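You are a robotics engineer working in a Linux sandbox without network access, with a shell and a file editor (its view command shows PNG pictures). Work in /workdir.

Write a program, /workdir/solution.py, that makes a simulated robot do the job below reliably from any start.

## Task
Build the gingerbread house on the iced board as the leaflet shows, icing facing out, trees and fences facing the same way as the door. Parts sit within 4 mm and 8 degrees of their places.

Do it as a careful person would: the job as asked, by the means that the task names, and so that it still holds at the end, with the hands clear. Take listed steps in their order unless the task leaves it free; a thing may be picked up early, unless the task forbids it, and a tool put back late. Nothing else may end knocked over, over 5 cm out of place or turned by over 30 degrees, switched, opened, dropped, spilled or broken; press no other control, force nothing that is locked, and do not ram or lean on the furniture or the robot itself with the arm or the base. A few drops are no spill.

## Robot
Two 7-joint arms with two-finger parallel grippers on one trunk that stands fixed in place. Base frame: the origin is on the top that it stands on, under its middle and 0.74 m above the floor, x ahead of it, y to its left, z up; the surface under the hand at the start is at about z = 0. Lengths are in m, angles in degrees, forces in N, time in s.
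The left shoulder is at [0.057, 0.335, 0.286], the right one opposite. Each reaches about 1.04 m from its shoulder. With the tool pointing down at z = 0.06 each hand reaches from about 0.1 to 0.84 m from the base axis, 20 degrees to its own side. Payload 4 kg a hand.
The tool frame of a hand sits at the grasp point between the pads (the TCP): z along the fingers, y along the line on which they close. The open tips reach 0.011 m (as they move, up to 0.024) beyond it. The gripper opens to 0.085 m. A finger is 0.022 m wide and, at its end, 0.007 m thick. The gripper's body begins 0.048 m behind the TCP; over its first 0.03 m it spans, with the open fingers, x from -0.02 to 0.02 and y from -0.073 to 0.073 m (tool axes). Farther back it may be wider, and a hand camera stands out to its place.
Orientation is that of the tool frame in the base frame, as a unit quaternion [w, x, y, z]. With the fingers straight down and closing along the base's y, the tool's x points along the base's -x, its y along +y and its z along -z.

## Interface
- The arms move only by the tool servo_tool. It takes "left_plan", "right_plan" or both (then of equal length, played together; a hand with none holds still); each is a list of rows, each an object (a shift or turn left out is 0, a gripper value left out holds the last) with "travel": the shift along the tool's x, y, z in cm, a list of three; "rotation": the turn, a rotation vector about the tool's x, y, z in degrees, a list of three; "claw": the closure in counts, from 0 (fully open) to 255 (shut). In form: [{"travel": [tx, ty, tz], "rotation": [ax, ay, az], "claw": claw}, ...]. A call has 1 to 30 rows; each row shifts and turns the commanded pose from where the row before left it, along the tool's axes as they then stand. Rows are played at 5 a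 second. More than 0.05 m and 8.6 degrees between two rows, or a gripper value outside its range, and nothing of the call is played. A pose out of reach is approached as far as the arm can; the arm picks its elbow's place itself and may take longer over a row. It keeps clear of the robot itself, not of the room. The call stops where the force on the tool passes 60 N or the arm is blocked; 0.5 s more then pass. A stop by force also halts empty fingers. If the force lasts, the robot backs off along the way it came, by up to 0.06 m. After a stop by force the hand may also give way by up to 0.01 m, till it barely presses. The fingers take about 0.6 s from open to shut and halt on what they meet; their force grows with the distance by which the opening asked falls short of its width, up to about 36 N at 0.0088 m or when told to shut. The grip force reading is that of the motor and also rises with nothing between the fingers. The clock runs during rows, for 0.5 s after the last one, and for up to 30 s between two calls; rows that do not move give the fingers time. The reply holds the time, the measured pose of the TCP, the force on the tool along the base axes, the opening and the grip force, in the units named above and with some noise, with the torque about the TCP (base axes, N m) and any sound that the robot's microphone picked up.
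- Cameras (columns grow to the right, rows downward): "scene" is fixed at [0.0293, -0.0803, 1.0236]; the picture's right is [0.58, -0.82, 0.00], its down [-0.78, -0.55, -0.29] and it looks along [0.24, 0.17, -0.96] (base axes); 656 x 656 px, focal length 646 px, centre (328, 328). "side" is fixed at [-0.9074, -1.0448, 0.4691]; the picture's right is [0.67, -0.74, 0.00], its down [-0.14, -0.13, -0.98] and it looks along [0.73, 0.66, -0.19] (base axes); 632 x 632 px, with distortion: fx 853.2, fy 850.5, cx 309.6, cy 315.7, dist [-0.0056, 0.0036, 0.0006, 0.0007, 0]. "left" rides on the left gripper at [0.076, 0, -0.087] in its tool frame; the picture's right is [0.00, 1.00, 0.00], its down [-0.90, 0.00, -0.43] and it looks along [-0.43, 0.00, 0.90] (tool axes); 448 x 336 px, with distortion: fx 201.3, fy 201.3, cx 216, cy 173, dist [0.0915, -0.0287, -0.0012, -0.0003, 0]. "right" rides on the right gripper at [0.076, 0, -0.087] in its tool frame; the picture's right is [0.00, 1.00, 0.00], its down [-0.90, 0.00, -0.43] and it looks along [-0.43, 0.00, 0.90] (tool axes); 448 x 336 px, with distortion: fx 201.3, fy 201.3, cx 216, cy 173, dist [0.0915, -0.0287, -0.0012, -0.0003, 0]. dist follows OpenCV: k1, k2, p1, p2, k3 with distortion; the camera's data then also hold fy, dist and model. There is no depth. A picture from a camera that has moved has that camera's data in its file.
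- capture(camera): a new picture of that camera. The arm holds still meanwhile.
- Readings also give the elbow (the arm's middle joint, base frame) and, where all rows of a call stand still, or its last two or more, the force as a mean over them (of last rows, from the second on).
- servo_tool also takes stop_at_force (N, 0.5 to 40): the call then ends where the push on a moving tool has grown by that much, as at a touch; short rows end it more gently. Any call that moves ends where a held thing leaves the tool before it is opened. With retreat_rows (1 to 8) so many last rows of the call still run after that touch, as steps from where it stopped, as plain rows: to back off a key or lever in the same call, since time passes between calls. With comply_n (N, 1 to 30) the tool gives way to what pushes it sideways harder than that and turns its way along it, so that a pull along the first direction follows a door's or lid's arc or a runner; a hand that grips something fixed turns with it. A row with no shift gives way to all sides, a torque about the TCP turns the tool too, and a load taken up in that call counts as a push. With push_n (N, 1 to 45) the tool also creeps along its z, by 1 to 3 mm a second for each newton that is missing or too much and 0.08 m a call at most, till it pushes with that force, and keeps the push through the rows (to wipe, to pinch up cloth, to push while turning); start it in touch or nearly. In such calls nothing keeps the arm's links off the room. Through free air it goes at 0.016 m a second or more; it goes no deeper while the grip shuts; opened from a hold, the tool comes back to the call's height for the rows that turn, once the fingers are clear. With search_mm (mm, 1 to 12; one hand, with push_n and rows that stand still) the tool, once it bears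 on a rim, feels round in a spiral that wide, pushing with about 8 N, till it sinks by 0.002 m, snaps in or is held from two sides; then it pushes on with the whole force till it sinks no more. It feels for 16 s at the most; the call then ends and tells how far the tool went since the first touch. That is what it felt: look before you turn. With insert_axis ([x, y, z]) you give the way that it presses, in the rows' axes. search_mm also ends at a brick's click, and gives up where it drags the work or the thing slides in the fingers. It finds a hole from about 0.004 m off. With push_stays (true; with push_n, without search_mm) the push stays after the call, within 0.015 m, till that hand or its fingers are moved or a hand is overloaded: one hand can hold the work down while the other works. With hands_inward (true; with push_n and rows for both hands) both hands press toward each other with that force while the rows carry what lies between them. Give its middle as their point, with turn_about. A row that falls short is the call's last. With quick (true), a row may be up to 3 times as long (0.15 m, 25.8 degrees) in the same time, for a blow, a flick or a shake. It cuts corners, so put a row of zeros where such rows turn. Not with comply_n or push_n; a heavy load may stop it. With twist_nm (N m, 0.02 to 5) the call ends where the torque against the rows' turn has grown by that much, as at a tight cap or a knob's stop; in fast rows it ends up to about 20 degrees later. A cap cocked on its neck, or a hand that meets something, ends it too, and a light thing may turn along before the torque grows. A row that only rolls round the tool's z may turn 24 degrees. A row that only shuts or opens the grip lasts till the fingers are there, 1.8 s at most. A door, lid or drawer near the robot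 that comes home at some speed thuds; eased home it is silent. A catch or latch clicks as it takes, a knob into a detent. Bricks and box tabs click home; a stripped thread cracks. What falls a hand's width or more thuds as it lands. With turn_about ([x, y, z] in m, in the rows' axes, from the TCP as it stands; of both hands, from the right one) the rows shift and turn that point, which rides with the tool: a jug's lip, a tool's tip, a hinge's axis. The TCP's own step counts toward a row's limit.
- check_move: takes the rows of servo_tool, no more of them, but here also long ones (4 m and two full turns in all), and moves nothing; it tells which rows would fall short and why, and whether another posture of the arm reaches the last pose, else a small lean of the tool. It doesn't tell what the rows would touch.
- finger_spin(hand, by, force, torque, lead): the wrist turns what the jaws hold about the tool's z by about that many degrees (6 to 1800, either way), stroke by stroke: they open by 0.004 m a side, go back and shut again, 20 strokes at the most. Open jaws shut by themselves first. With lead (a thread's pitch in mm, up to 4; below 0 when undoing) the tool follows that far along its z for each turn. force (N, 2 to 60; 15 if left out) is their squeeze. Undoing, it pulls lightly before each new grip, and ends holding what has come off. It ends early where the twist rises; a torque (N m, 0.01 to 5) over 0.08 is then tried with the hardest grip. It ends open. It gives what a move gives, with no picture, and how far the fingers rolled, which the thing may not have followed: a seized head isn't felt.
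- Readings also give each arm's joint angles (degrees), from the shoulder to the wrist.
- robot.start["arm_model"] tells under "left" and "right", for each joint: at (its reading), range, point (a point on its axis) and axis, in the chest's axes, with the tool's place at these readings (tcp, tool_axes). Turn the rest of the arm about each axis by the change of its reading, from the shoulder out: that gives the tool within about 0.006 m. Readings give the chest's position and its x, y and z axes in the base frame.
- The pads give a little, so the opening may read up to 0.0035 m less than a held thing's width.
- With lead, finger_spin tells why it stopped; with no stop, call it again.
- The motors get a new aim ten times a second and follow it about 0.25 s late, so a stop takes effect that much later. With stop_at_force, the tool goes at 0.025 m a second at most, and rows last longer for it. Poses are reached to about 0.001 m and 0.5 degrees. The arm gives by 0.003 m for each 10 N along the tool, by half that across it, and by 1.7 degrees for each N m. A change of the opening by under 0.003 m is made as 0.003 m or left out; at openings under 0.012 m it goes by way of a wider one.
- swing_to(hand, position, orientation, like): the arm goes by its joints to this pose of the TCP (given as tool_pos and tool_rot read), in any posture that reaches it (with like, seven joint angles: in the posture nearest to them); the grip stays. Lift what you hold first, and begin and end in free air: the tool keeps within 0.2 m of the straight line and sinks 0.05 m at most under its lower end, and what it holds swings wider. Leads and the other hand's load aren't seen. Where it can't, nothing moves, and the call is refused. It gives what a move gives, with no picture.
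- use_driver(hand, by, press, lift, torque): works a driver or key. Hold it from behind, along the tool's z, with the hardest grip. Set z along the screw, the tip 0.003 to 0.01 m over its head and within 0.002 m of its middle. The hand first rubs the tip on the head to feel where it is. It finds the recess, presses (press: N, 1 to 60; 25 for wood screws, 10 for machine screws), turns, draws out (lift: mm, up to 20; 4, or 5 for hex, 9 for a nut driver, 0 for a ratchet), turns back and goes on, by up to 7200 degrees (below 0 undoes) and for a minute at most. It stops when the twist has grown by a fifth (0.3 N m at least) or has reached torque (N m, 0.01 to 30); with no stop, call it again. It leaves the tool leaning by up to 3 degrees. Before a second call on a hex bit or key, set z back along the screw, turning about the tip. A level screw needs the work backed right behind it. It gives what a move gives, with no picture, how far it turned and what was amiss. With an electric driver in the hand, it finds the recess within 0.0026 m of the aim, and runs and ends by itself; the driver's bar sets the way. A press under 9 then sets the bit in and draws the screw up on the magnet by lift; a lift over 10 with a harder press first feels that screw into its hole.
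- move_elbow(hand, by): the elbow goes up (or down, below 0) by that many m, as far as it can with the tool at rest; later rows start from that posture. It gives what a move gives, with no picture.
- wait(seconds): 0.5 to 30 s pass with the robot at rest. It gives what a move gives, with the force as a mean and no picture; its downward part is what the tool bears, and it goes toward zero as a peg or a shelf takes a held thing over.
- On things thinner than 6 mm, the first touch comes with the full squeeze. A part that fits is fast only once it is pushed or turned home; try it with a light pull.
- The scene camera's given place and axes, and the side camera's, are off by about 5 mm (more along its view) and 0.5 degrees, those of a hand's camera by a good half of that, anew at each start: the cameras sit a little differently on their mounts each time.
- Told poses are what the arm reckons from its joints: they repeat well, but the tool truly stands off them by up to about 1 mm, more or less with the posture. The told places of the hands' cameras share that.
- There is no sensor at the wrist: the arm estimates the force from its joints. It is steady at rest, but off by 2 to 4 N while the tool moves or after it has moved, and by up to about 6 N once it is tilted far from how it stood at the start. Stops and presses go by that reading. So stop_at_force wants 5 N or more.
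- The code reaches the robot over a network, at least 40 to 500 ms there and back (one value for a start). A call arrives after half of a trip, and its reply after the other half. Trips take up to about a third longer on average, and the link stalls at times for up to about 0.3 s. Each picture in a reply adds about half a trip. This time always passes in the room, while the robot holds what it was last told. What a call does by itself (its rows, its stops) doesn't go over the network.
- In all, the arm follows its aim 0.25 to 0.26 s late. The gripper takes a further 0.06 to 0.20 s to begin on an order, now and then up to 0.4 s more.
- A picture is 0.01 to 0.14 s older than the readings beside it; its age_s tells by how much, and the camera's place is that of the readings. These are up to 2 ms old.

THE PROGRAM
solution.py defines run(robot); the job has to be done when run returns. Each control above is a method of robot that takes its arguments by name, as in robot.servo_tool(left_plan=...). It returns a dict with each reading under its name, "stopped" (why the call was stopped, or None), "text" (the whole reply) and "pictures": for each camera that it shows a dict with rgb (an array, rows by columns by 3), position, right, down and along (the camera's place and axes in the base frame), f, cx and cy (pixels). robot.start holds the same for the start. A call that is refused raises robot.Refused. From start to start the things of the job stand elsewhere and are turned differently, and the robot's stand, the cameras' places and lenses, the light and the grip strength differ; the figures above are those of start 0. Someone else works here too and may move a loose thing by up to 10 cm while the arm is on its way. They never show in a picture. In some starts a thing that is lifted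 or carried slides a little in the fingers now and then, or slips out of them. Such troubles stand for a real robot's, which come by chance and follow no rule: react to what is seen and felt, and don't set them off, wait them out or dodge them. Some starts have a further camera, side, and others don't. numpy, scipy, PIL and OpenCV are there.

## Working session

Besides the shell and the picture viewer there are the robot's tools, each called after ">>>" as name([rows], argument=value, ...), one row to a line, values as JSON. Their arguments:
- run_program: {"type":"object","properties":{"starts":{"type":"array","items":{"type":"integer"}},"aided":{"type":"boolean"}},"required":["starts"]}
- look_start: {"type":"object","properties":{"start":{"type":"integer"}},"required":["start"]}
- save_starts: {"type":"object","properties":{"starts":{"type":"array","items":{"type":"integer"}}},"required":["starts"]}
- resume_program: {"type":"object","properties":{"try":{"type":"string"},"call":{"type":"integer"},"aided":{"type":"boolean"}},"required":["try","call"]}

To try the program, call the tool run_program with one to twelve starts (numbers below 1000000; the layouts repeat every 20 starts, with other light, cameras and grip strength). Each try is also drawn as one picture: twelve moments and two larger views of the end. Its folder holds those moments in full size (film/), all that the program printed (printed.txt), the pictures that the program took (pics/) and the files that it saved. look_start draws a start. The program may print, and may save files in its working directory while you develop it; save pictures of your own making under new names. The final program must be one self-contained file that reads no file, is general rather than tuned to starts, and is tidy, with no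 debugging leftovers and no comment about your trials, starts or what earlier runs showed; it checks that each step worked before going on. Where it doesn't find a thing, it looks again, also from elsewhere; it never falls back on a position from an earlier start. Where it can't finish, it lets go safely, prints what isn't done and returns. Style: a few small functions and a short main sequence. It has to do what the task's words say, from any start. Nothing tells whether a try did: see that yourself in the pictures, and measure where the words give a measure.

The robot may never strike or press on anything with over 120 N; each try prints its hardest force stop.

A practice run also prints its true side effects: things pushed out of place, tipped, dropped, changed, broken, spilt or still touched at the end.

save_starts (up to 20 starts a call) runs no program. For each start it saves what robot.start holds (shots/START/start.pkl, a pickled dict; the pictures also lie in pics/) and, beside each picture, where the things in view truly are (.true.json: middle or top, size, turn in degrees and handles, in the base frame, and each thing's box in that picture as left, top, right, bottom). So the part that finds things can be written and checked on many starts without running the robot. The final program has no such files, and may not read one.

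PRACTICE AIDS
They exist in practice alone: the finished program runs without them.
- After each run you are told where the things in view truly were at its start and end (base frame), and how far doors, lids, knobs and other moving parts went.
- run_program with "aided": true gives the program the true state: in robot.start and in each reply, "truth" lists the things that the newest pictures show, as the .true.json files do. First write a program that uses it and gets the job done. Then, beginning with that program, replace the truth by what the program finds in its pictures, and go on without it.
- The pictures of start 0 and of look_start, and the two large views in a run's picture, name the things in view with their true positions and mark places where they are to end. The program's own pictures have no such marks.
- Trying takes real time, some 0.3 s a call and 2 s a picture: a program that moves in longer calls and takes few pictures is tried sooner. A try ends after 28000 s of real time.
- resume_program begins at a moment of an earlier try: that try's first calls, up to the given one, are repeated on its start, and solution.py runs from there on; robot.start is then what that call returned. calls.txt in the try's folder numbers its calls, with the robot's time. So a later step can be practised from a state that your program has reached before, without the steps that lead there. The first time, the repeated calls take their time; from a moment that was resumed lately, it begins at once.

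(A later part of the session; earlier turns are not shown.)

```bash
cd /workdir/dev; ls; wc -l p*.py dbg.py; cat build.sh; cat p1_geom.py
```

```text
M0.pkl
a.txt
b.txt
ba.py
base.py
build.sh
col.py
dbg.py
e1.py
e2.py
e3.py
e4.py
e5.py
e6.py
e7.py
f2.py
face.py
lib.py
mont.py
old
p1_geom.py
p2_see.py
p3_arm.py
p4_site.py
p5_plan.py
p6_work.py
t1.py
t10.py
t11.py
t2.py
t3.py
t4.py
t5.py
t6.py
t7.py
t8.py
t9.py
vf.py
vis0.py
  287 p1_geom.py
  307 p2_see.py
  345 p3_arm.py
  193 p4_site.py
  172 p5_plan.py
  189 p6_work.py
   46 dbg.py
 1539 total
#!/bin/bash
cd /workdir/dev
if [ "$1" = final ]; then cat p1_geom.py p2_see.py p3_arm.py p4_site.py p5_plan.py p6_work.py | grep -v '# DEV$' > ../solution.py
else cat p1_geom.py p2_see.py p3_arm.py p4_site.py p5_plan.py p6_work.py dbg.py "$@" > ../solution.py; fi
python -c "exec(open('../solution.py').read())" && wc -l ../solution.py; python -m pyflakes ../solution.py 2>/dev/null | head
from contextlib import contextmanager
from dataclasses import dataclass
from functools import lru_cache
from itertools import islice

import cv2
import numpy as np
from scipy.ndimage import map_coordinates
from scipy.spatial import cKDTree
from scipy.spatial.transform import Rotation

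MM = 0.001
UP = np.array([0.0, 0.0, 1.0])
inv = np.linalg.inv
norm = np.linalg.norm


# ---------------------------------------------------------------- poses

def unit(v):
    return np.asarray(v, float) / (norm(v, axis=-1, keepdims=True) + 1e-12)


def frame(axes=np.eye(3), origin=(0, 0, 0)):
    T = np.eye(4)
    T[:3, :3], T[:3, 3] = axes, origin
    return T


def shift(x=0.0, y=0.0, z=0.0):
    return frame(origin=(x, y, z))


def turn(axis, degrees):
    return frame(Rotation.from_euler(axis, degrees, degrees=True).as_matrix())


def motion(twist):
    """The pose that a shift and a rotation vector stand for."""
    return frame(Rotation.from_rotvec(twist[3:]).as_matrix(), twist[:3])


def twist_of(T):
    return np.r_[T[:3, 3], Rotation.from_matrix(T[:3, :3]).as_rotvec()]


def adjoint(T):
    R = T[:3, :3]
    return np.block([[R, np.cross(T[:3, 3], R.T).T], [np.zeros((3, 3)), R]])


def carry(T, points):
    return np.asarray(points) @ T[:3, :3].T + T[:3, 3]


def apart(A, B):
    """Distance (m) and angle (degrees) between two poses."""
    d = twist_of(inv(A) @ B)
    return norm(d[:3]), np.degrees(norm(d[3:]))


def spread(mm, degrees):
    """Six standard deviations of a pose."""
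    return np.r_[np.broadcast_to(mm, 3) * MM, np.radians(np.broadcast_to(degrees, 3))]


DOWN = turn("y", 180)
LYING = turn("x", 90)


# ---------------------------------------------------------------- shapes

def rectangle(x0, x1, z0, z1):
    return [(x0, z0), (x1, z0), (x1, z1), (x0, z1)]


def circle(radius, x=0, z=0):
    angles = np.radians(np.arange(0, 360, 30))
    return np.c_[x + radius * np.cos(angles), z + radius * np.sin(angles)]


def mirrored(right_half):
    return right_half + [(-x, z) for x, z in right_half[::-1] if x]


class Prism:
    """An outline (x, z in mm, anticlockwise) drawn out along y, with rounded edges."""

    def __init__(self, outline, thickness, colour=None, radius=0.6, place=np.eye(4)):
        self.colour, self.radius, self.place = colour, radius * MM, place
        outline = np.array(outline, float) * MM
        along = unit(np.roll(outline, -1, 0) - outline)
        self.normals = np.c_[along[:, 1], -along[:, 0]]
        before = np.roll(self.normals, 1, 0)
        mitre = (self.normals + before) / (1 + (self.normals * before).sum(1, keepdims=True))
        self.core = outline - self.radius * mitre
        self.half = thickness * MM / 2 - self.radius
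        self.corners = carry(place, [[(x, y, z) for x, z in outline] for y in np.array([-0.5, 0.5]) * thickness * MM])

    def edges(self, step):
        """Rows of point, direction and the two normals that meet there, along all convex edges."""
        rows, y = [], np.array([0.0, 1.0, 0.0])
        core, normals = np.insert(self.core, 1, 0, 1), np.insert(self.normals, 1, 0, 1)
        for i, (a, b) in enumerate(zip(core, np.roll(core, -1, 0))):
            lines = [(a + s * self.half * y, b + s * self.half * y, normals[i], s * y) for s in (-1, 1)]
            if np.cross(normals[i], normals[i - 1])[1] > 0:
                lines.append((a - self.half * y, a + self.half * y, normals[i - 1], normals[i]))
            for p, q, first, second in lines:
                n = int(np.ceil(norm(q - p) / step))
                rows += [(p + (q - p) * (k + 0.5) / n, unit(q - p), first, second) for k in range(n)]
        rows = np.array(rows) @ self.place[:3, :3].T
        rows[:, 0] += self.place[:3, 3]
        return rows

    def distance(self, points):
        """Signed distance of points from the surface."""
        p = carry(inv(self.place), points)
        side = np.roll(self.core, -1, 0) - self.core
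        w = p[:, None, ::2] - self.core
        t = np.clip((w * side).sum(2) / (side * side).sum(1), 0, 1)
        across = norm(w - t[..., None] * side, axis=2).min(1)
        spans = (w[..., 1] >= 0) != (w[..., 1] >= side[:, 1])
        left = (side[:, 0] * w[..., 1] > side[:, 1] * w[..., 0]) == (side[:, 1] > 0)
        across[(spans & left).sum(1) % 2 == 1] *= -1
        d = np.c_[across, abs(p[:, 1]) - self.half]
        return norm(d.clip(0), axis=1) + d.max(1).clip(max=0) - self.radius


class Shape:
    def __init__(self, *prisms, step=2.5):
        self.prisms = prisms
        edges = [p.edges(step * MM) for p in prisms]
        self.edges = np.concatenate(edges)
        self.radii = np.concatenate([[p.radius] * len(e) for p, e in zip(prisms, edges)])
        self.colours = np.concatenate([[p.colour] * len(e) for p, e in zip(prisms, edges)])
        self.outward = unit(self.edges[:, 2] + self.edges[:, 3])
        self.skin = self.edges[:, 0] + self.radii[:, None] * self.outward
        self.low, self.high = self.skin.min(0), self.skin.max(0)
        self.middle, self.colour = (self.low + self.high) / 2, prisms[0].colour

    def distance(self, points):
        return np.min([p.distance(points) for p in self.prisms], axis=0)

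    def filling(self, step, depth=0.0):
        """A grid of points that lie at least this deep inside."""
        counts = np.round((self.high - self.low) / step).clip(1).astype(int)
        grid = self.low + (np.indices(counts).reshape(3, -1).T + 0.5) / counts * (self.high - self.low)
        return grid[self.distance(grid) < -depth]

    def probes(self, count=70):
        """Pairs of points just inside and just outside, and the colour inside."""
        pick = np.random.default_rng(0).permutation(len(self.skin))[:count]
        skin, out = self.skin[pick], self.outward[pick]
        return skin - 3.5 * MM * out, skin + 6 * MM * out, self.colours[pick]

    def rim(self, eye):
        """The outline as seen from eye: points, outward normals and colours."""
        point, along, first, second = self.edges.transpose(1, 0, 2)
        sight = unit(point - eye)
        on = ((first * sight).sum(1) > 0) != ((second * sight).sum(1) > 0)
        out = unit(np.cross(sight, along))
        out *= np.sign((out * (first + second)).sum(1))[:, None]
        return (point + self.radii[:, None] * out)[on], out[on], along[on], self.colours[on]


class Sheet(Shape):
    """A white thing that is known by the edges in one of its faces: rows of point, outward normal and direction."""

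    def __init__(self, prism, marks, margin):
        super().__init__(prism, step=20)
        self.marks, self.margin = np.array(marks).transpose(1, 0, 2), margin * MM

    def rim(self, eye):
        return (*self.marks, np.full(self.marks.shape[1], "white"))

    def probes(self, count=110):
        points, out, _ = self.marks[:, np.random.default_rng(0).permutation(self.marks.shape[1])[:count]]
        return points - self.margin * out, points + self.margin * out, np.full(len(points), "white")


def border(x, y, width, depth, sign, step=4):
    """Marks round a rectangle (mm) that is white inside (sign 1) or outside (sign -1)."""
    rows = []
    for out in np.array([(1, 0, 0), (-1, 0, 0), (0, 1, 0), (0, -1, 0)]):
        along = out[[1, 0, 2]]
        reach, length = abs(out) @ (width, depth, 0) / 2, abs(along) @ (width, depth, 0) / 2
        for t in np.linspace(2 - length, length - 2, int(2 * length / step) + 1):
            rows.append((((x, y, 0) + out * reach + along * t) * MM, out * sign, along))
    return rows


def iced_board():
    """The origin is the middle of its top, and the fences stand at -y."""
    cuts = [(0, 35, 90.6, 97.6), (26, -52, 6.5, 6.5), (-66, -52, 19, 7.6), (66, -52, 19, 7.6),
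            (-52, -94, 61, 7.6), (52, -94, 61, 7.6)]
    marks = border(0, 0, 196, 224, 1) + border(0, 35, 75.4, 82.4, 1) + [m for cut in cuts for m in border(*cut, -1)]
    return Sheet(Prism(rectangle(-98, 98, -18, 0), 224, "white"), marks, 4.2)


def leaflet():
    """The origin is the middle of its lower edge, and it leans toward +x."""
    lean = turn("y", -60.5)[:3, :3]
    marks = [np.array(m) @ lean.T for m in border(152, 0, 304, 420, 1, 8) if m[0][0] < 0.2]
    return Sheet(Prism([(0, 0), (193, 0), (150, 265)], 420, "white"), marks, 8)


class Part(Shape):
    """A kind of piece, with its origin under its middle and z up as it stands in the house.

    holds: upright tool poses at the places for the pads, each with the width there; leans: how far the tool may
    lean about its closing axis; floor: the finger tips stay above it; sunk: how deep it sits in the board;
    rest: how it stands or lies at first. Lengths are given in mm.
    """

    def __init__(self, name, prisms, holds, leans=(0, 15, 30, 45), floor=-1000, sunk=0, rest=np.eye(4)):
        super().__init__(*prisms)
        self.name, self.holds, self.leans, self.rest = name, holds, leans, rest
        self.floor, self.sunk, self.flat = floor * MM, sunk * MM, len(prisms) == 1 and sunk > 0


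def hold(x, z, width, heading=0, rest=np.eye(4)):
    return inv(rest) @ shift(x * MM, 0, z * MM) @ turn("z", heading) @ DOWN, width * MM


def plate(name, right_half, holds, colour="brown"):
    """A flat biscuit that stands in a rack, with its icing toward -y."""
    return Part(name, [Prism(mirrored(right_half), 7, colour)], [hold(x, z, 7) for x, z in holds], (0, 8, 16, 30),
                floor=15, sunk=12, rest=shift(z=6 * MM))


def gumdrop(x, colour):
    return Prism(np.r_[circle(9, x, 15)[:7], circle(9, x, 9)[6:], [(x + 9, 9)]], 18, colour, 8.6)


def lollipop():
    rest = shift(z=11 * MM) @ turn("y", 82) @ shift(z=-57 * MM)
    prisms = [Prism(circle(11, 0, 57), 22, "red", 10.5), Prism(circle(3), 47, "white", 0.3, shift(z=23.5 * MM) @ LYING)]
    return Part("lollipop", prisms, [hold(0, 11, 22, 0, rest), hold(-23, 7, 68, 90, rest)], (0, 10, 22, 29, 37, 44, 52),
                sunk=12, rest=rest)


GABLE = plate("gable", [(45, 0), (45, 46), (56.5, 56.5), (61.3, 62.2), (56.6, 66.2), (52, 61), (0, 104.7)], [(0, 82)])
WALL = plate("wall", [(41, 0), (41, 64)], [(0, 48)])
TREE = plate("tree", [(9, 0), (9, 18), (21, 18), (14, 35), (16, 35), (9, 51), (11, 51), (0, 70)], [(0, 48), (0, 56)], "green")
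FENCE = plate("fence", [(30, 0), (30, 33), (24, 38), (18, 33), (12, 38), (6, 33), (0, 38)], [(0, 28), (0, 34), (-12, 34), (12, 34)])
SLAB = Part("roof slab", [Prism(rectangle(-59, 59, 0, 7), 66, "brown"), gumdrop(-42, "yellow"), gumdrop(0, "red"),
                          gumdrop(42, "yellow")], [hold(0, 4, 66)], floor=1.5)
CHIMNEY = Part("chimney", [Prism([(0, 13), (16, 0), (16, 38), (-16, 38), (-16, 0)], 22, "red")],
               [hold(0, 27, 22), hold(0, 27, 32, 90)], floor=16)
LOLLIPOP = lollipop()
BOARD = iced_board()
LEAFLET = leaflet()
WINDOW_WALL = Shape(Prism([(193, 0), (400, 0), (400, 1200), (150, 1200), (150, 280), (193, 280)], 3000), step=900)
UNSEEN = Shape(Prism([(-900, 0), (400, 0), (400, 280), (130, 280), (35, 115), (-900, 115)], 3000), step=900)
POST = Shape(Prism(circle(58), 70, place=shift(z=0.035) @ LYING),
             Prism([(-110, 60), (78, 60), (78, 112), (10, 112), (-120, 900), (-170, 900)], 52), step=900)


def reach_of_tips(gap):
    """How far the finger tips stand beyond the TCP at this opening."""
    return np.sqrt(0.05715 ** 2 - (gap / 2 - 0.0049) ** 2) - 0.0332


@lru_cache(None)
def gripper(gap_mm):
    """Fingers, links and palm in the tool frame."""
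    y, z = gap_mm / 2, reach_of_tips(gap_mm * MM) / MM
    finger = [(y, z), (y, z - 38), (y - 1, z - 56), (y + 28, z - 60), (y + 26, z - 49), (y + 13, z - 40), (y + 12, z - 7), (y + 7, z)]
    inner = [(y, z - 42), (5, -78), (21, -78), (y + 16, z - 42)]
    outer = [(y + 20, z - 52), (min(y + 28, 52), -96), (63, -100), (66, -84), (y + 32, z - 51)]
    prisms = [Prism(rectangle(-44, 44, -150, -70), 70, place=turn("z", 90))]
    for side in (90, -90):
        prisms += [Prism(outline, width, place=turn("z", side)) for outline, width in ((finger, 22), (inner, 39), (outer, 28))]
    shape = Shape(*prisms, step=7)
    shape.skin = np.r_[shape.skin, shape.filling(0.013)]
    shape.skin = shape.skin[shape.skin[:, 2] > -0.105]
    return shape


@dataclass(eq=False)
class Body:
    shape: Shape
    pose: np.ndarray

    @property
    def middle(self):
        return carry(self.pose, self.shape.middle)
```

```bash
cd /workdir/dev; cat p2_see.py
```

```text
# ---------------------------------------------------------------- pictures

SPHERE = unit(np.indices((3, 3, 3)).reshape(3, -1).T - 1)


def ramp(value, zero, one):
    return np.clip((value - zero) / (one - zero), 0, 1)


class Camera:
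    """What has been learnt about one camera: the error of its told pose and its white."""

    def __init__(self, doubt):
        self.mount, self.doubt, self.white = np.eye(4), doubt, np.ones(3)


class Shot:
    """A picture, with the grippers (bodies) and arm links (balls) as they stood."""

    def __init__(self, data, camera, hands, balls):
        u, _, v = np.linalg.svd(np.column_stack([data["right"], data["down"], data["along"]]))
        self.told, self.camera, self.hands, self.balls = frame(u @ v, data["position"]), camera, hands, balls
        self.rgb = data["rgb"].astype(np.float32)
        self.focal = np.array([data["f"], data.get("fy", data["f"])])
        self.centre = np.array([data["cx"], data["cy"]])
        self.dist = data.get("dist", np.zeros(5))
        self.nudge, self.maps = np.eye(4), {}

    @property
    def pose(self):
        return self.told @ self.camera.mount @ self.nudge

    def pixels(self, points, T=np.eye(4)):
        q = carry(inv(self.pose) @ T, points)
        x, y = np.moveaxis((q[..., :2] / q[..., 2:].clip(1e-3)).clip(-1.7, 1.7), -1, 0)
        k1, k2, p1, p2, k3 = self.dist
        r = x * x + y * y
        s = r.clip(max=2.5)
        g = 1 + s * (k1 + s * (k2 + s * k3))
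        bent = np.stack([x * g + 2 * p1 * x * y + p2 * (r + 2 * x * x), y * g + p1 * (r + 2 * y * y) + 2 * p2 * x * y], -1)
        return bent * self.focal + self.centre

    def covered(self, bodies, margin=3):
        """Mask of the pixels that these bodies or the robot may cover."""
        mask = np.zeros(self.rgb.shape[:2], np.uint8)
        for body in list(bodies) + self.hands:
            for prism in body.shape.prisms:
                if carry(inv(self.pose) @ body.pose, prism.corners)[..., 2].max() > 0:
                    near, far = np.round(self.pixels(prism.corners, body.pose)).astype(np.int32)
                    sides = np.stack([near, np.roll(near, 1, 0), np.roll(far, 1, 0), far], 1)
                    for face in (near, far, *sides):
                        cv2.fillPoly(mask, [face], 1)
        depth = carry(inv(self.pose), self.balls[:, :3])[:, 2]
        for ball in self.balls[depth > self.balls[:, 3]]:
            cv2.fillConvexPoly(mask, cv2.convexHull(self.pixels(ball[:3] + ball[3] * SPHERE).astype(np.int32)), 1)
        mask[:2], mask[-2:], mask[:, :2], mask[:, -2:] = 1, 1, 1, 1
        return cv2.dilate(mask, np.ones((2 * margin + 1,) * 2, np.uint8))

    def hiding(self, shape, T, bodies):
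        """Mask of where a shape's outline may be hidden, or lost against its own colour."""
        eye = self.pose[:3, 3]
        reach = norm(carry(T, shape.skin) - eye, axis=1).max()
        return self.covered([b for b in bodies if b.shape.colour == shape.colour or norm(b.middle - eye) < reach])

    def likeness(self, colour):
        """How much each pixel looks like a colour, 0 to 1."""
        if not self.maps:
            rgb = cv2.GaussianBlur(self.rgb, (0, 0), 0.6) / self.camera.white.astype(np.float32)
            r, g, b = np.log(rgb + 5).transpose(2, 0, 1)
            u, v = r - g, b - g
            self.maps = {
                "brown": ramp(u, 0.27, 0.42) * ramp(u + v, 0.48, 0.34) * ramp(u + v, -0.3, -0.12),
                "red": ramp(u, 0.32, 0.5) * ramp(u + 1.5 * v, 0.08, 0.26),
                "green": ramp(u, -0.08, -0.28) * ramp(v, -0.1, -0.3),
                "yellow": ramp(u + v, -0.35, -0.6) * ramp(u, -0.05, 0.08),
                "white": rgb.min(2) / np.percentile(rgb.min(2), 98),
                "wood": ramp(u, 0.04, 0.09) * ramp(u, 0.36, 0.28) * ramp(v, -0.03, -0.08) * ramp(v, -0.5, -0.4),
            }
        return self.maps[colour]

    def bare(self):
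        """How much each pixel looks like the bare table."""
        r, g, b = np.log(cv2.GaussianBlur(self.rgb, (0, 0), 1.2) + 5).transpose(2, 0, 1)
        wood = (self.likeness("wood") > 0.9) & (self.likeness("white") < 0.6) & (self.covered([]) == 0)
        if wood.sum() < 500:
            return self.likeness("wood").astype(np.float32)
        off = np.hypot(r - g - np.median((r - g)[wood]), b - g - np.median((b - g)[wood]))
        return (ramp(off, 0.075, 0.05) * (g < np.median(g[wood]) + 0.45)).astype(np.float32)

    def filled(self, colour):
        """The likeness with the thin lines of icing closed."""
        image = self.likeness(colour).astype(np.float32)
        if colour in ("brown", "green", "red"):
            return cv2.morphologyEx(image, cv2.MORPH_CLOSE, np.ones((5, 5), np.uint8))
        return image.clip(max=1)


def sample(image, pixels, order=1):
    return map_coordinates(image, np.moveaxis(pixels[..., ::-1], -1, 0), order=order, mode="nearest")


def find_edges(shot, colour, pixels, normals, reach):
    """Where each normal leaves the colour, in pixels from its start, and whether it clearly does."""
    steps = np.arange(-reach - 2.5, reach + 2.6, 0.5)
    profile = sample(shot.likeness(colour), pixels[:, None] + steps[:, None] * normals[:, None])
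    three = (profile[:, :-2] + profile[:, 1:-1] + profile[:, 2:]) / 3
    fall, steps = three[:, :-6] - three[:, 6:], steps[4:-4]
    sharp = profile[:, 3:-5] - profile[:, 5:-3]
    best = np.argmax((fall + 0.5 * sharp) * (1 - 0.3 * abs(steps) / reach), axis=1)
    clear = fall[np.arange(len(best)), best] > (0.15 if colour == "white" else 0.4)
    offset = steps[best]
    for _ in range(2):
        line = pixels[:, None] + (offset[:, None] + np.linspace(-2, 2, 9))[..., None] * normals[:, None]
        rgb = np.stack([sample(shot.rgb[..., c], line) for c in range(3)], -1)
        contrast = rgb[:, 0] - rgb[:, -1]
        share = ((rgb - rgb[:, -1:]) * contrast[:, None]).sum(2) / ((contrast ** 2).sum(1)[:, None] + 1)
        offset = offset + (share[:, 1:-1].sum(1) / 2 - 1.75).clip(-0.8, 0.8)
    return offset, clear


def visible_rim(shot, shape, T, mask, floor):
    """Of the outline that nothing hides: pixels, normals, colours, and how far a twist moves each along its normal."""
    points, out, along, colours = shape.rim(carry(inv(T), shot.pose[:3, 3]))
    pixels = shot.pixels(points, T)
    tangent = unit(shot.pixels(points + 1e-4 * along, T) - pixels)
    normals = tangent[:, ::-1] * [1, -1]
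    normals *= np.sign(((shot.pixels(points + 1e-4 * out, T) - pixels) * normals).sum(1))[:, None]
    slope = np.stack([((shot.pixels(points + 1e-5 * e, T) - pixels) * normals).sum(1) for e in np.eye(3)], 1) / 1e-5
    free = (sample(mask, pixels, 0) == 0) & (carry(T, points)[:, 2] > floor)
    return pixels[free], normals[free], colours[free], np.c_[slope, np.cross(points, slope)][free]


def measure(shot, shape, T, mask, reach, floor=-1.0):
    """Normal equations for a small motion of the shape onto its edges, and counts of edges met and due."""
    pixels, normals, colours, jacobian = visible_rim(shot, shape, T, mask, floor)
    offset, clear = np.zeros(len(pixels)), np.zeros(len(pixels), bool)
    for colour in set(colours):
        own = colours == colour
        offset[own], clear[own] = find_edges(shot, colour, pixels[own], normals[own], reach)
    weight = clear / (1 + (offset / (0.3 * reach)) ** 2) / (0.5 * reach) ** 2
    weighted = jacobian.T * weight
    return weighted @ jacobian, weighted @ offset, (clear & (abs(offset) < 1.2)).sum(), len(pixels)


def loosened(hessian, gradient, shot, T, slack):
    """The same equations, allowing for the camera's pose being a little off in this shot."""
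    to_shape = adjoint(inv(T) @ shot.pose)
    damp = inv(np.eye(6) + hessian @ to_shape @ np.diag(slack ** 2) @ to_shape.T)
    return damp @ hessian, damp @ gradient


SLACK = spread(0.3, 0.06)


def prior_for(shape, sigma):
    to_centre = adjoint(shift(*-shape.middle))
    return to_centre.T @ np.diag(sigma ** -2.0) @ to_centre


def fit(shots, shape, guess, sigma, bodies=(), reaches=(6, 4, 3, 2, 1.5, 1.5), floor=-1.0, slack=SLACK):
    """The pose near a guess (sigma: in the shape's axes) that lays the outline on the pictures' edges,
    and the share of the outline that is met."""
    masks = [shot.hiding(shape, guess, bodies) for shot in shots]
    T, prior = guess, prior_for(shape, sigma)
    for reach in reaches:
        hessian, gradient, met, due = prior.copy(), prior @ twist_of(inv(T) @ guess), 0, 0
        for shot, mask in zip(shots, masks):
            h, g, m, d = measure(shot, shape, T, mask, reach, floor)
            h, g = loosened(h, g, shot, T, slack)
            hessian, gradient, met, due = hessian + h, gradient + g, met + m, due + d
        T = T @ motion(np.linalg.solve(hessian, gradient))
    return T, met / max(due, 12)


def best_fit(shots, shape, guesses, sigma, bodies=(), **options):
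    """The best fitting pose from several first guesses, and the share of its outline that is met."""
    fits = [fit(shots, shape, T, sigma, bodies, **options) for T in guesses]
    return max(fits, key=lambda found: found[1], default=(None, 0.0))


def doubt_after(shots, shape, T, sigma, bodies):
    """How uncertain (mm) the foot of a shape would remain after a fit to pictures from these places."""
    slopes = np.concatenate([visible_rim(shot, shape, T, shot.hiding(shape, T, bodies), -1)[3] for shot in shots])
    variance = np.diag(inv(prior_for(shape, sigma) + slopes.T @ slopes))
    return np.sqrt(variance @ [1, 1, 1, 0, 0.03 ** 2, 0]) / MM


def face_colours(shot, piece, bodies):
    """Of the face that a flat piece shows: whether it is the -y one, whether it is iced, and whether it has a red door."""
    eye = carry(inv(piece.pose), shot.pose[:3, 3])
    points = piece.shape.filling(2 * MM, 2.4 * MM) * [1, 0, 1] + [0, np.sign(eye[1]) * 3.5 * MM, 0]
    pixels = shot.pixels(points, piece.pose)
    nearer = [b for b in bodies if carry(inv(piece.pose), b.middle)[1] * np.sign(eye[1]) > 0.01]
    free = (sample(shot.covered(nearer, 1), pixels, 0) == 0) & (points[:, 2] > piece.shape.floor)
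    door = free & (abs(points[:, 0]) < 8 * MM) & (abs(points[:, 2] - 31 * MM) < 9 * MM)
    icing = (sample(shot.likeness(piece.shape.colour), pixels[free]) < 0.6).sum() / max(free.sum(), 1)
    red = (sample(shot.likeness("red"), pixels[door]) > 0.5).sum() / max(door.sum(), 1)
    return eye[1] < 0, icing, red, free.mean()


def calibrate(shots, board):
    """Adjust the cameras' mounts and the board's pose to all these pictures of the board."""
    cameras = list(dict.fromkeys(shot.camera for shot in shots))
    masks, guess = [shot.covered([]) for shot in shots], board
    prior = np.concatenate([spread([20, 20, 0.7], [0.1, 0.1, 5])] + [c.doubt for c in cameras]) ** -2.0
    for reach in (9, 7, 5, 3, 2, 1.5, 1.5):
        drift = np.concatenate([twist_of(inv(board) @ guess)] + [-twist_of(c.mount) for c in cameras])
        hessian, gradient = np.diag(prior), prior * drift
        for shot, mask in zip(shots, masks):
            h, g = loosened(*measure(shot, BOARD, board, mask, reach)[:2], shot, board, SLACK)
            link, k = np.eye(6, len(prior)), 6 + 6 * cameras.index(shot.camera)
            link[:, k:k + 6] = -adjoint(inv(board) @ shot.pose)
            hessian, gradient = hessian + link.T @ h @ link, gradient + link.T @ g
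        steps = np.linalg.solve(hessian, gradient).reshape(-1, 6)
        board = board @ motion(steps[0])
        for camera, step in zip(cameras, steps[1:]):
            camera.mount = camera.mount @ motion(step)
    return board


def balance_white(shots, board):
    """Take each camera's white from the board."""
    for camera in {shot.camera for shot in shots}:
        colours = []
        for shot in (shot for shot in shots if shot.camera is camera):
            pixels = shot.pixels(BOARD.probes()[0], board)
            pixels = pixels[sample(shot.covered([]), pixels, 0) == 0]
            colours.append(np.column_stack([sample(shot.rgb[..., c], pixels) for c in range(3)]))
            shot.maps = {}
        colours = np.concatenate(colours)
        if len(colours) > 20:
            camera.white = np.median(colours, axis=0) / np.median(colours[:, 1])


CELL = 3 * MM
TABLE = np.stack(np.meshgrid(np.arange(-0.2, 0.85, CELL), np.arange(-0.8, 0.8, CELL), indexing="ij"), -1)


class Overlay:
    """Several pictures laid over each other on level planes above the table."""

    def __init__(self, shots, bodies=()):
        self.shots, self.layers, self.planes = shots, {}, {}
        self.clear = [1.0 - shot.covered(bodies, 1).astype(np.float32) for shot in shots]

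    def plane(self, z):
        if z not in self.planes:
            points = np.insert(TABLE[::4, ::4], 2, z, axis=-1)
            cells = np.indices(TABLE.shape[:2], np.float32)[::-1] / 4
            self.planes[z] = [cv2.remap(s.pixels(points).astype(np.float32), *cells, cv2.INTER_LINEAR,
                                        borderMode=cv2.BORDER_REPLICATE) for s in self.shots]
        return self.planes[z]

    def votes(self, images, z):
        """Per cell at this height: the sum of the images over the views that see it, and their number."""
        total, count = 0, 0
        for image, clear, pixels in zip(images, self.clear, self.plane(z)):
            seen = cv2.remap(clear, pixels, None, cv2.INTER_NEAREST)
            total, count = total + seen * cv2.remap(image, pixels, None, cv2.INTER_LINEAR), count + seen
        return total, count

    def layer(self, colour, z):
        key = colour, round(z / 0.006) * 0.006
        if key not in self.layers:
            total, count = self.votes([shot.filled(colour) for shot in self.shots], key[1])
            self.layers[key] = (total / count.clip(min(1.5, len(self.shots)))) ** 2
        return self.layers[key]

    def clutter(self):
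        """Points up to a hand's height at which most of the views do not see the bare table."""
        images, points, standing = [shot.bare() for shot in self.shots], [], True
        for z in np.arange(0.006, 0.11, 0.012):
            total, count = self.votes(images, z)
            standing = standing & (total < 0.4 * count)
            solid = cv2.morphologyEx(standing.astype(np.uint8), cv2.MORPH_OPEN, np.ones((4, 4), np.uint8))[::2, ::2] > 0
            points.append(np.insert(TABLE[::2, ::2][solid], 2, z, 1))
        return np.concatenate(points)

    def search(self, shape, rest, count, floor=0.0, angles=np.arange(0, 360, 5), where=True):
        """The likeliest poses of a shape that lies as in rest, at any place and heading."""
        inside, outside, colours = shape.probes()
        centre = carry(rest, shape.middle) * [1, 1, 0]
        inside, outside = carry(rest, inside) - centre, carry(rest, outside) - centre
        keep = inside[:, 2] > floor
        inside, outside, colours = inside[keep], outside[keep], colours[keep]
        core = np.argmin(norm(inside[:, :2], axis=1) + (colours != colours[0]))
        near = np.ones((2 * int(norm(inside[core, :2]) / CELL) + 1,) * 2, np.uint8)
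        likely = (cv2.dilate(self.layer(colours[core], inside[core, 2]), near) > 0.3) & where
        likely[:50], likely[-40:], likely[:, :50], likely[:, -50:] = 0, 0, 0, 0
        if likely.sum() > 12000:
            likely[::2], likely[:, ::2] = 0, 0
        cells = np.flatnonzero(likely)
        turns, score = np.array([turn("z", a)[:2, :3] for a in angles]), np.zeros((len(angles), len(cells)), np.float32)
        for points, weight in ((inside, 1.0), (outside, -1.0)):
            for point, colour in zip(points, colours):
                offsets = np.round(turns @ point / CELL).astype(int) @ [TABLE.shape[1], 1]
                score += weight / len(points) * self.layer(colour, max(point[2], 0)).take(cells + offsets[:, None], mode="clip")
        places, found = TABLE.reshape(-1, 2)[cells], []
        while len(found) < count and score.size and score.max() > 0.05:
            a, c = np.unravel_index(score.argmax(), score.shape)
            found.append(shift(*places[c]) @ turn("z", angles[a]) @ shift(*-centre) @ rest)
            period = 360 if shape in (BOARD, LOLLIPOP) else 180
            alike = abs((angles - angles[a] + period / 2) % period - period / 2) < 25
            score[np.ix_(alike, norm(places - places[c], axis=1) < 0.02)] = 0
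        return found
```

```bash
cd /workdir/dev; cat p3_arm.py
```

```text
# ---------------------------------------------------------------- arms

class Trouble(Exception):
    """A step did not go as it should."""


LENS = frame(np.column_stack([[0, 1, 0], unit([-0.902, 0, -0.431]), unit([-0.431, 0, 0.902])]), (0.076, 0, -0.087))
HAND_BALLS = np.array([(0.084, 0, -0.103, 0.03), (0.06, 0, -0.12, 0.025), (-0.04, 0, -0.11, 0.028), (0, 0, -0.12, 0.046),
                       (0.055, 0.025, -0.165, 0.032), (0.055, -0.025, -0.165, 0.032)])
OPEN = 0.085


def between(A, B, count):
    """Poses along the straight line from A to B."""
    spin = twist_of(inv(A) @ B)[3:]
    return np.array([frame(A[:3, :3] @ Rotation.from_rotvec(spin * t).as_matrix(), A[:3, 3] + t * (B - A)[:3, 3])
                     for t in np.arange(1, count + 1) / count])


def viewpoint(target, distance, heading, tilt, roll):
    """The tool pose whose camera looks at a point toward a heading, tilted from straight down."""
    sight = turn("z", heading) @ turn("y", -tilt) @ DOWN @ turn("z", 90 + roll) @ shift(z=-distance)
    return shift(*target) @ sight @ turn("x", -13) @ inv(LENS)


class Kinematics:
    def __init__(self, model, chest):
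        self.at, self.limits = np.array(model["at"]), np.array(model["range"])
        self.points, self.axes = np.array(model["point"]) + chest, unit(model["axis"])
        self.tool = frame(np.array(model["tool_axes"]).T, model["tcp"] + chest)

    def chain(self, q):
        """The joints' places and axes and the tool's pose, for rows of joint angles."""
        R, t, points, axes = np.tile(np.eye(3), (len(q), 1, 1)), np.zeros((len(q), 3)), [], []
        for point, axis, angle in zip(self.points, self.axes, np.radians(q - self.at).T[..., None, None]):
            points.append(R @ point + t)
            axes.append(R @ axis)
            K = np.cross(axis, np.eye(3)).T
            R = R @ (np.eye(3) + np.sin(angle) * K + (1 - np.cos(angle)) * (K @ K))
            t = points[-1] - R @ point
        tool = np.tile(np.eye(4), (len(q), 1, 1))
        tool[:, :3, :3], tool[:, :3, 3] = R, t
        return np.stack(points, 1), np.stack(axes, 1), tool @ self.tool

    def solve(self, goals, q, rounds=25):
        """Joint angles near q that reach the goals, and which of them do."""
        q = np.array(q, float)
        for _ in range(rounds):
            points, axes, tool = self.chain(q)
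            error = np.c_[(goals - tool)[:, :3, 3], 0.15 * np.cross(tool[:, :3, :3], goals[:, :3, :3], axis=1).sum(2)]
            J = np.concatenate([np.cross(axes, tool[:, None, :3, 3] - points), 0.3 * axes], 2)
            step = np.degrees(J @ np.linalg.solve(J.transpose(0, 2, 1) @ J + 1e-4 * np.eye(6), error[..., None]))[..., 0]
            q += step / (abs(step).max(1, keepdims=True) / 20).clip(1)
            q[:, 1::2] = q[:, 1::2].clip(*self.limits[1::2].T)
        return q, (norm(error, axis=1) < 0.5 * MM) & ((tool * goals)[:, :3, :3].sum((1, 2)) > 2)

    def slack(self, q):
        return np.minimum(q - self.limits[:, 0], self.limits[:, 1] - q)

    def strain(self, q):
        """How awkward postures are: near the joints' ends, twisted, or with a low elbow."""
        slack = self.slack(q)
        cost = (((35 - slack).clip(0) / 25) ** 2).sum(1) + 0.3 * ((q[:, [2, 4]] / 90) ** 2).sum(1)
        cost += ((0.55 - self.chain(q)[0][:, 3, 2]).clip(0) / 0.1) ** 2 + ((15 - q[:, 5]).clip(0) / 20) ** 2
        return np.where((slack > [8, 8, 8, 3, 8, 4, 10]).all(1), cost, np.inf)

    def postures(self, goals):
        """For each goal the least awkward joint angles and their strain (infinite if out of reach)."""
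        swivels = np.array([0, 25, -25, 55, -55, 90, -90])
        goals = np.repeat(goals, len(swivels), 0)
        swivel = np.resize(swivels, len(goals))
        wrist = goals[:, :3, 3] - 0.31 * goals[:, :3, 2] - self.points[1]
        q = np.tile([0.0, 25, 0, 100, 0, 60, 0], (len(goals), 1))
        q[:, 0] = np.degrees(np.arctan2(wrist[:, 1], wrist[:, 0])) * self.axes[0, 2] + 0.75 * swivel
        q[:, 2] = swivel
        _, axes, tool = self.chain(q)
        q[:, 6] = np.degrees(np.arctan2((np.cross(tool[:, :3, 0], goals[:, :3, 0]) * axes[:, 6]).sum(1),
                                        (tool[:, :3, 0] * goals[:, :3, 0]).sum(1)))
        q, reached = self.solve(goals, q)
        q = (q + 180) % 360 - 180
        strain = np.where(reached, self.strain(q), np.inf).reshape(-1, len(swivels))
        best = strain.argmin(1)
        return q[best + len(swivels) * np.arange(len(best))], strain.min(1)

    def balls(self, q):
        """Balls (x, y, z, radius) that enclose the upper arm, forearm and wrist."""
        points = self.chain(q)[0]
        parts = [np.insert(points[:, a] + t * (points[:, b] - points[:, a]), 3, radius, 1)
                 for a, b, radius, n in ((1, 3, 0.06, 9), (3, 5, 0.052, 8), (5, 6, 0.048, 6))
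                 for t in np.linspace(0, 1, n)]
        return np.stack(parts, 1)


def hand_balls(tools, gap):
    """Balls that enclose the whole hand, for each tool pose."""
    fingers = [(0, s * (gap / 2 + y), z, r) for s in (-1, 1) for y, z, r in ((0.004, 0.005, 0.02), (0.015, -0.045, 0.035))]
    balls = np.r_[HAND_BALLS, fingers]
    return np.array([np.c_[carry(T, balls[:, :3]), balls[:, 3]] for T in tools])


def load_balls(tools, load):
    """Small balls on a load (a body in the tool frame, or None), for each tool pose."""
    points = [carry(T @ load.pose, load.shape.skin[::5]) for T in tools] if load else [np.zeros((0, 3))]
    return np.insert(np.concatenate(points), 3, 0.002, 1)


def ball_gap(first, second):
    first, second = first.reshape(-1, 1, 4), second.reshape(1, -1, 4)
    return (norm(first[..., :3] - second[..., :3], axis=2) - first[..., 3] - second[..., 3]).min()


class Room:
    """Where everything is known to stand. Travelling hands keep out of unseen, as loose things may be anywhere in it."""

    def __init__(self):
        self.post, self.loose, self.built = Body(POST, np.eye(4)), [], []
        self.fixed, self.board, self.unseen, self.clutter = [self.post], None, None, None

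    def pieces(self, but=None):
        return [piece for piece in self.loose + self.built if piece is not but]

    def bodies(self, but=None):
        return [body for body in self.fixed + [self.board] if body] + self.pieces(but)

    @contextmanager
    def without(self, piece):
        loose, self.loose = self.loose, [p for p in self.loose if p is not piece]
        yield
        self.loose = loose

    def move_board(self, pose):
        for piece in self.built:
            piece.pose = pose @ inv(self.board.pose) @ piece.pose
        self.board.pose = pose

    def off_clutter(self, balls):
        """Each ball's distance from the things that are seen but not known."""
        return self.clutter.query(balls[:, :3], distance_upper_bound=0.12)[0] - balls[:, 3] - 0.005

    def clearance(self, balls, travelling=False):
        """The least distance between these balls and anything in the room."""
        if travelling or self.clutter is None:
            return distance_from(self.bodies() + [self.unseen] * bool(self.unseen), balls)
        return min(distance_from(self.bodies(), balls), self.off_clutter(balls).min())


def distance_from(bodies, balls, table=True):
    """The least distance, up to 0.05 m, between balls and these bodies or the table."""
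    least = min(0.05, (balls[:, 2] - balls[:, 3]).min() if table else 1)
    for body in bodies:
        local = carry(inv(body.pose), balls[:, :3])
        near = norm(np.maximum(body.shape.low - local, local - body.shape.high).clip(0), axis=1) - balls[:, 3] < least
        if near.any():
            least = min(least, (body.shape.distance(local[near]) - balls[near, 3]).min())
    return least


class Arm:
    def __init__(self, robot, side, room):
        self.robot, self.side, self.room = robot, side, room
        self.kin = Kinematics(robot.start["arm_model"][side], np.array(robot.start["chest position"]))
        self.stand = np.array([(*self.kin.points[0, :2], z, 0.055) for z in np.arange(0, 0.3, 0.05)])
        self.camera, self.other, self.load, self.source = Camera(spread(3, 0.4)), None, None, None
        self.note(robot.start)
        self.aim = self.tool

    def note(self, reply):
        w, x, y, z = reply[self.side + "_tool_rot"]
        self.tool = frame(Rotation.from_quat([x, y, z, w]).as_matrix(), reply[self.side + "_tool_pos"])
        self.q, self.gap = np.array(reply[self.side + "_joint angles"]), reply[self.side + "_finger_gap"]
        self.grip = reply[self.side + "_finger_force"]
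        self.reply = reply  # DEV
        heard(self)  # DEV
        return reply["stopped"]

    @contextmanager
    def supposing(self, gap):
        actual, self.gap = self.gap, gap
        yield
        self.gap = actual

    def hand(self):
        return Body(gripper(round(self.gap / MM)), self.tool)

    def bulk(self):
        """Balls that enclose this arm, its stand and its hand as they are now."""
        return np.r_[self.stand, self.kin.balls(self.q[None])[0], hand_balls([self.tool], self.gap)[0]]

    def outline(self, tools, q, gap):
        """Balls on the arm and the gripper at these poses, with a margin that grows away from the finger tips."""
        skin = gripper(round(gap / MM)).skin
        margins = 0.05 * (reach_of_tips(gap) - skin[:, 2])
        balls = np.concatenate([self.kin.balls(q), hand_balls(tools, gap)[:, :len(HAND_BALLS)]], 1).reshape(-1, 4)
        return np.concatenate([balls + [0, 0, 0, 0.004]] + [np.c_[carry(T, skin), margins] for T in tools])

    def off_itself(self, tools, q):
        """The least distance of the hand from its own stand and upper arm at these poses."""
        pairs = zip(hand_balls(tools, self.gap), self.kin.balls(q))
        return min(ball_gap(hand, np.r_[self.stand, links[:7]]) for hand, links in pairs) - 0.005

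    def off_other(self, tools, q, more=np.zeros((0, 4))):
        """The least distance from the other arm at these poses."""
        return ball_gap(np.concatenate([self.kin.balls(q), hand_balls(tools, self.gap)], 1), np.r_[self.other.bulk(), more])

    def clearance(self, tools, q, travelling=False, load=None):
        """The least distance of the arm and its load from the room at these poses."""
        least = min(self.room.clearance(self.outline(tools, q, self.gap), travelling), self.off_itself(tools, q))
        return min(least, self.room.clearance(load_balls(tools, load))) if load else least

    def glide(self, *goals, step=0.04, **options):
        """Move straight through these poses; tells why the move was stopped, if it was."""
        rows, last = [], self.aim
        for goal in goals:
            distance, angle = apart(last, goal)
            for pose in between(last, goal, int(max(distance / step, angle / 8)) + 1):
                d, last = twist_of(inv(last) @ pose), pose
                rows.append({"travel": (d[:3] * 100).tolist(), "rotation": np.degrees(d[3:]).tolist()})
        for i in range(0, len(rows), 30):
            stopped = self.note(self.robot.servo_tool(**{self.side + "_plan": rows[i:i + 30]}, **options))
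            if stopped:
                self.aim = self.tool
                return stopped
        self.aim = goals[-1]
        return None

    def move(self, *goals, **options):
        stopped = self.glide(*goals, **options)
        if stopped:
            raise Trouble(f"the {self.side} arm was stopped: {stopped}")

    def settle(self, goal):
        """Bring the load's foot closely to where this tool pose has it, making up for what the arm falls short."""
        self.move(shift(*(self.aim - self.tool)[:3, 3] / 2) @ goal)
        for _ in range(3):
            short = ((goal - self.tool) @ self.load.pose)[:3, 3]
            if norm(short) > 0.3 * MM:
                self.move(shift(*0.8 * short) @ self.aim)

    def fingers(self, gap):
        self.note(self.robot.servo_tool(**{self.side + "_plan": [{"claw": round(255 * (1 - gap / OPEN))}]}))

    def holding(self):
        return self.grip > 0.8

    def swing(self, goal, q):
        x, y, z, w = Rotation.from_matrix(goal[:3, :3]).as_quat()
        stopped = self.note(self.robot.swing_to(hand=self.side, position=goal[:3, 3].tolist(),
                                                orientation=[w, x, y, z], like=q.tolist()))
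        self.aim = self.tool if stopped else goal
        if abs(self.q - q).max() > 12: print("LIKE", self.side, self.q, q.round())  # DEV
        if stopped:
            raise Trouble(f"the {self.side} arm was stopped: {stopped}")

    def look(self):
        data = self.robot.capture(camera=self.side)["pictures"][self.side]
        shot = Shot(data, self.camera, [self.hand(), self.other.hand()], np.r_[self.bulk()[:15], self.other.bulk()[:-4]])
        keep(shot, self.side)  # DEV
        return shot

    def imagine(self, tool, hand):
        """What a picture from a tool pose would cover, with the other gripper standing as given."""
        shot = Shot(self.robot.start["pictures"][self.side], self.camera, [hand], hand_balls([hand.pose], OPEN)[0, :-4])
        shot.told = tool @ LENS
        return shot

    def follow(self, q, poses):
        """The joint angles at these poses when they are reached one by one from q, or None."""
        way = [q]
        for pose in poses:
            q, reached = self.kin.solve(pose[None], way[-1][None], 10)
            if not reached[0] or self.kin.slack(q).min() < 2:
                return None
            way.append(q[0])
        return np.array(way[1:])

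    def lifted(self, pose, q, height, load):
        """A clear pose at this height over a pose, if need be drawn toward the middle, and its joint angles; or None."""
        inward = unit([0.3 - pose[0, 3], 0.4 * self.stand[0, 1] - pose[1, 3], 0])
        for aside in (0, 0.04, 0.08):
            line = between(pose, shift(*(max(0, height - pose[2, 3]) * UP + aside * inward)) @ pose, 4)
            way = self.follow(q, line)
            if way is not None and self.clearance(line[-1:], way[-1:], True, load) > 0.01:
                balls = np.r_[self.outline(line, way, self.gap), load_balls(line, load)]
                if distance_from(self.room.bodies(), balls) > (0.002 if aside else -0.004):
                    return line[-1], way[-1]
        return None

    def route(self, start, q_start, goal, q_goal, load=None, alone=False):
        """The lowest clear way by the joints between two poses, lifted as needed: its poses and joint angles, or None."""
        for height in (0, 0.17, 0.2, 0.23, 0.27, 0.32):
            first = self.lifted(start, q_start, height, load)
            last = first and self.lifted(goal, q_goal, height, load)
            if last:
                way = np.linspace(first[1], last[1], 3 + int(abs(last[1] - first[1]).max() / 7))
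                tools = self.kin.chain(way)[2]
                tools[[0, -1]] = first[0], last[0]
                wanted = np.clip(self.clearance(tools[[0, -1]], way[[0, -1]], True, load) - 0.005, 0.008, 0.02)
                if (alone or self.off_other(tools, way) > 0.015) and self.clearance(tools, way, True, load) > wanted:
                    return tools, way
        return None

    def travel(self, goal, q):
        """Take the hand and its load to a pose; tells whether there was a way."""
        route = self.route(self.aim, self.q, goal, q, self.load)
        if route is None:
            return False
        tools, way = route
        if apart(self.aim, tools[0])[0] > 0.003:
            self.move(tools[0], step=0.025)
        legs = 1 + int(norm(np.diff(tools[:, :3, 3], axis=0), axis=1).sum() / 0.45)
        try:
            for i in np.linspace(0, len(way) - 1, legs + 1)[1:].astype(int):
                self.swing(tools[i], way[i])
        except self.robot.Refused as refusal:
            print("REFUSED", refusal, self.q, way[i].round())  # DEV
            return False
        if apart(tools[-1], goal)[0] > 0.001:
            self.move(goal, step=0.025)
        return apart(self.tool, goal)[0] < 0.005

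    def go_to_any(self, goals, costs=0.0, keep_off=np.zeros((0, 4)), margin=0.015):
        """Go to the handiest of these poses that is clear; tells whether there was one."""
        goals = np.array(goals)
        postures, strain = self.kin.postures(goals)
        total = strain + costs + abs(postures - self.q).max(1) / 150
        for i in np.argsort(total)[:np.isfinite(total).sum()][:150]:
            pose, q = goals[[i]], postures[[i]]
            if self.off_other(pose, q, keep_off) > 0.02 and self.clearance(pose, q) > margin and self.travel(pose[0], q[0]):
                return True
        return False

    def view(self, target, distance, heading, tilt, asides=(0, 25, -25, 60, -60, 120, -120, 180), steep=(1, 0.4)):
        """A picture of a point, from as near to this direction as the room allows, or None."""
        options = np.array([(far, aside, s, roll) for far in (0, 0.05) for aside in asides for s in steep for roll in (0, 90, 180, 270)])
        goals = [viewpoint(target, distance + far, heading + aside, tilt * s, roll) for far, aside, s, roll in options]
        costs = 20 * options[:, 0] + (abs(options[:, 1]) / 60 + 1 - options[:, 2]) * tilt / 20
        return self.look() if self.go_to_any(goals, costs) else None

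    def park(self):
        """Go out to the side, clear of the work and of the other arm."""
        side = np.sign(self.kin.points[0, 1])
        goals = [shift(0.2, 0.6 * side, 0.26) @ turn("z", a) @ DOWN for a in range(0, 360, 45)]
        return apart(self.tool, goals[0])[0] < 0.02 or self.go_to_any(goals)
```

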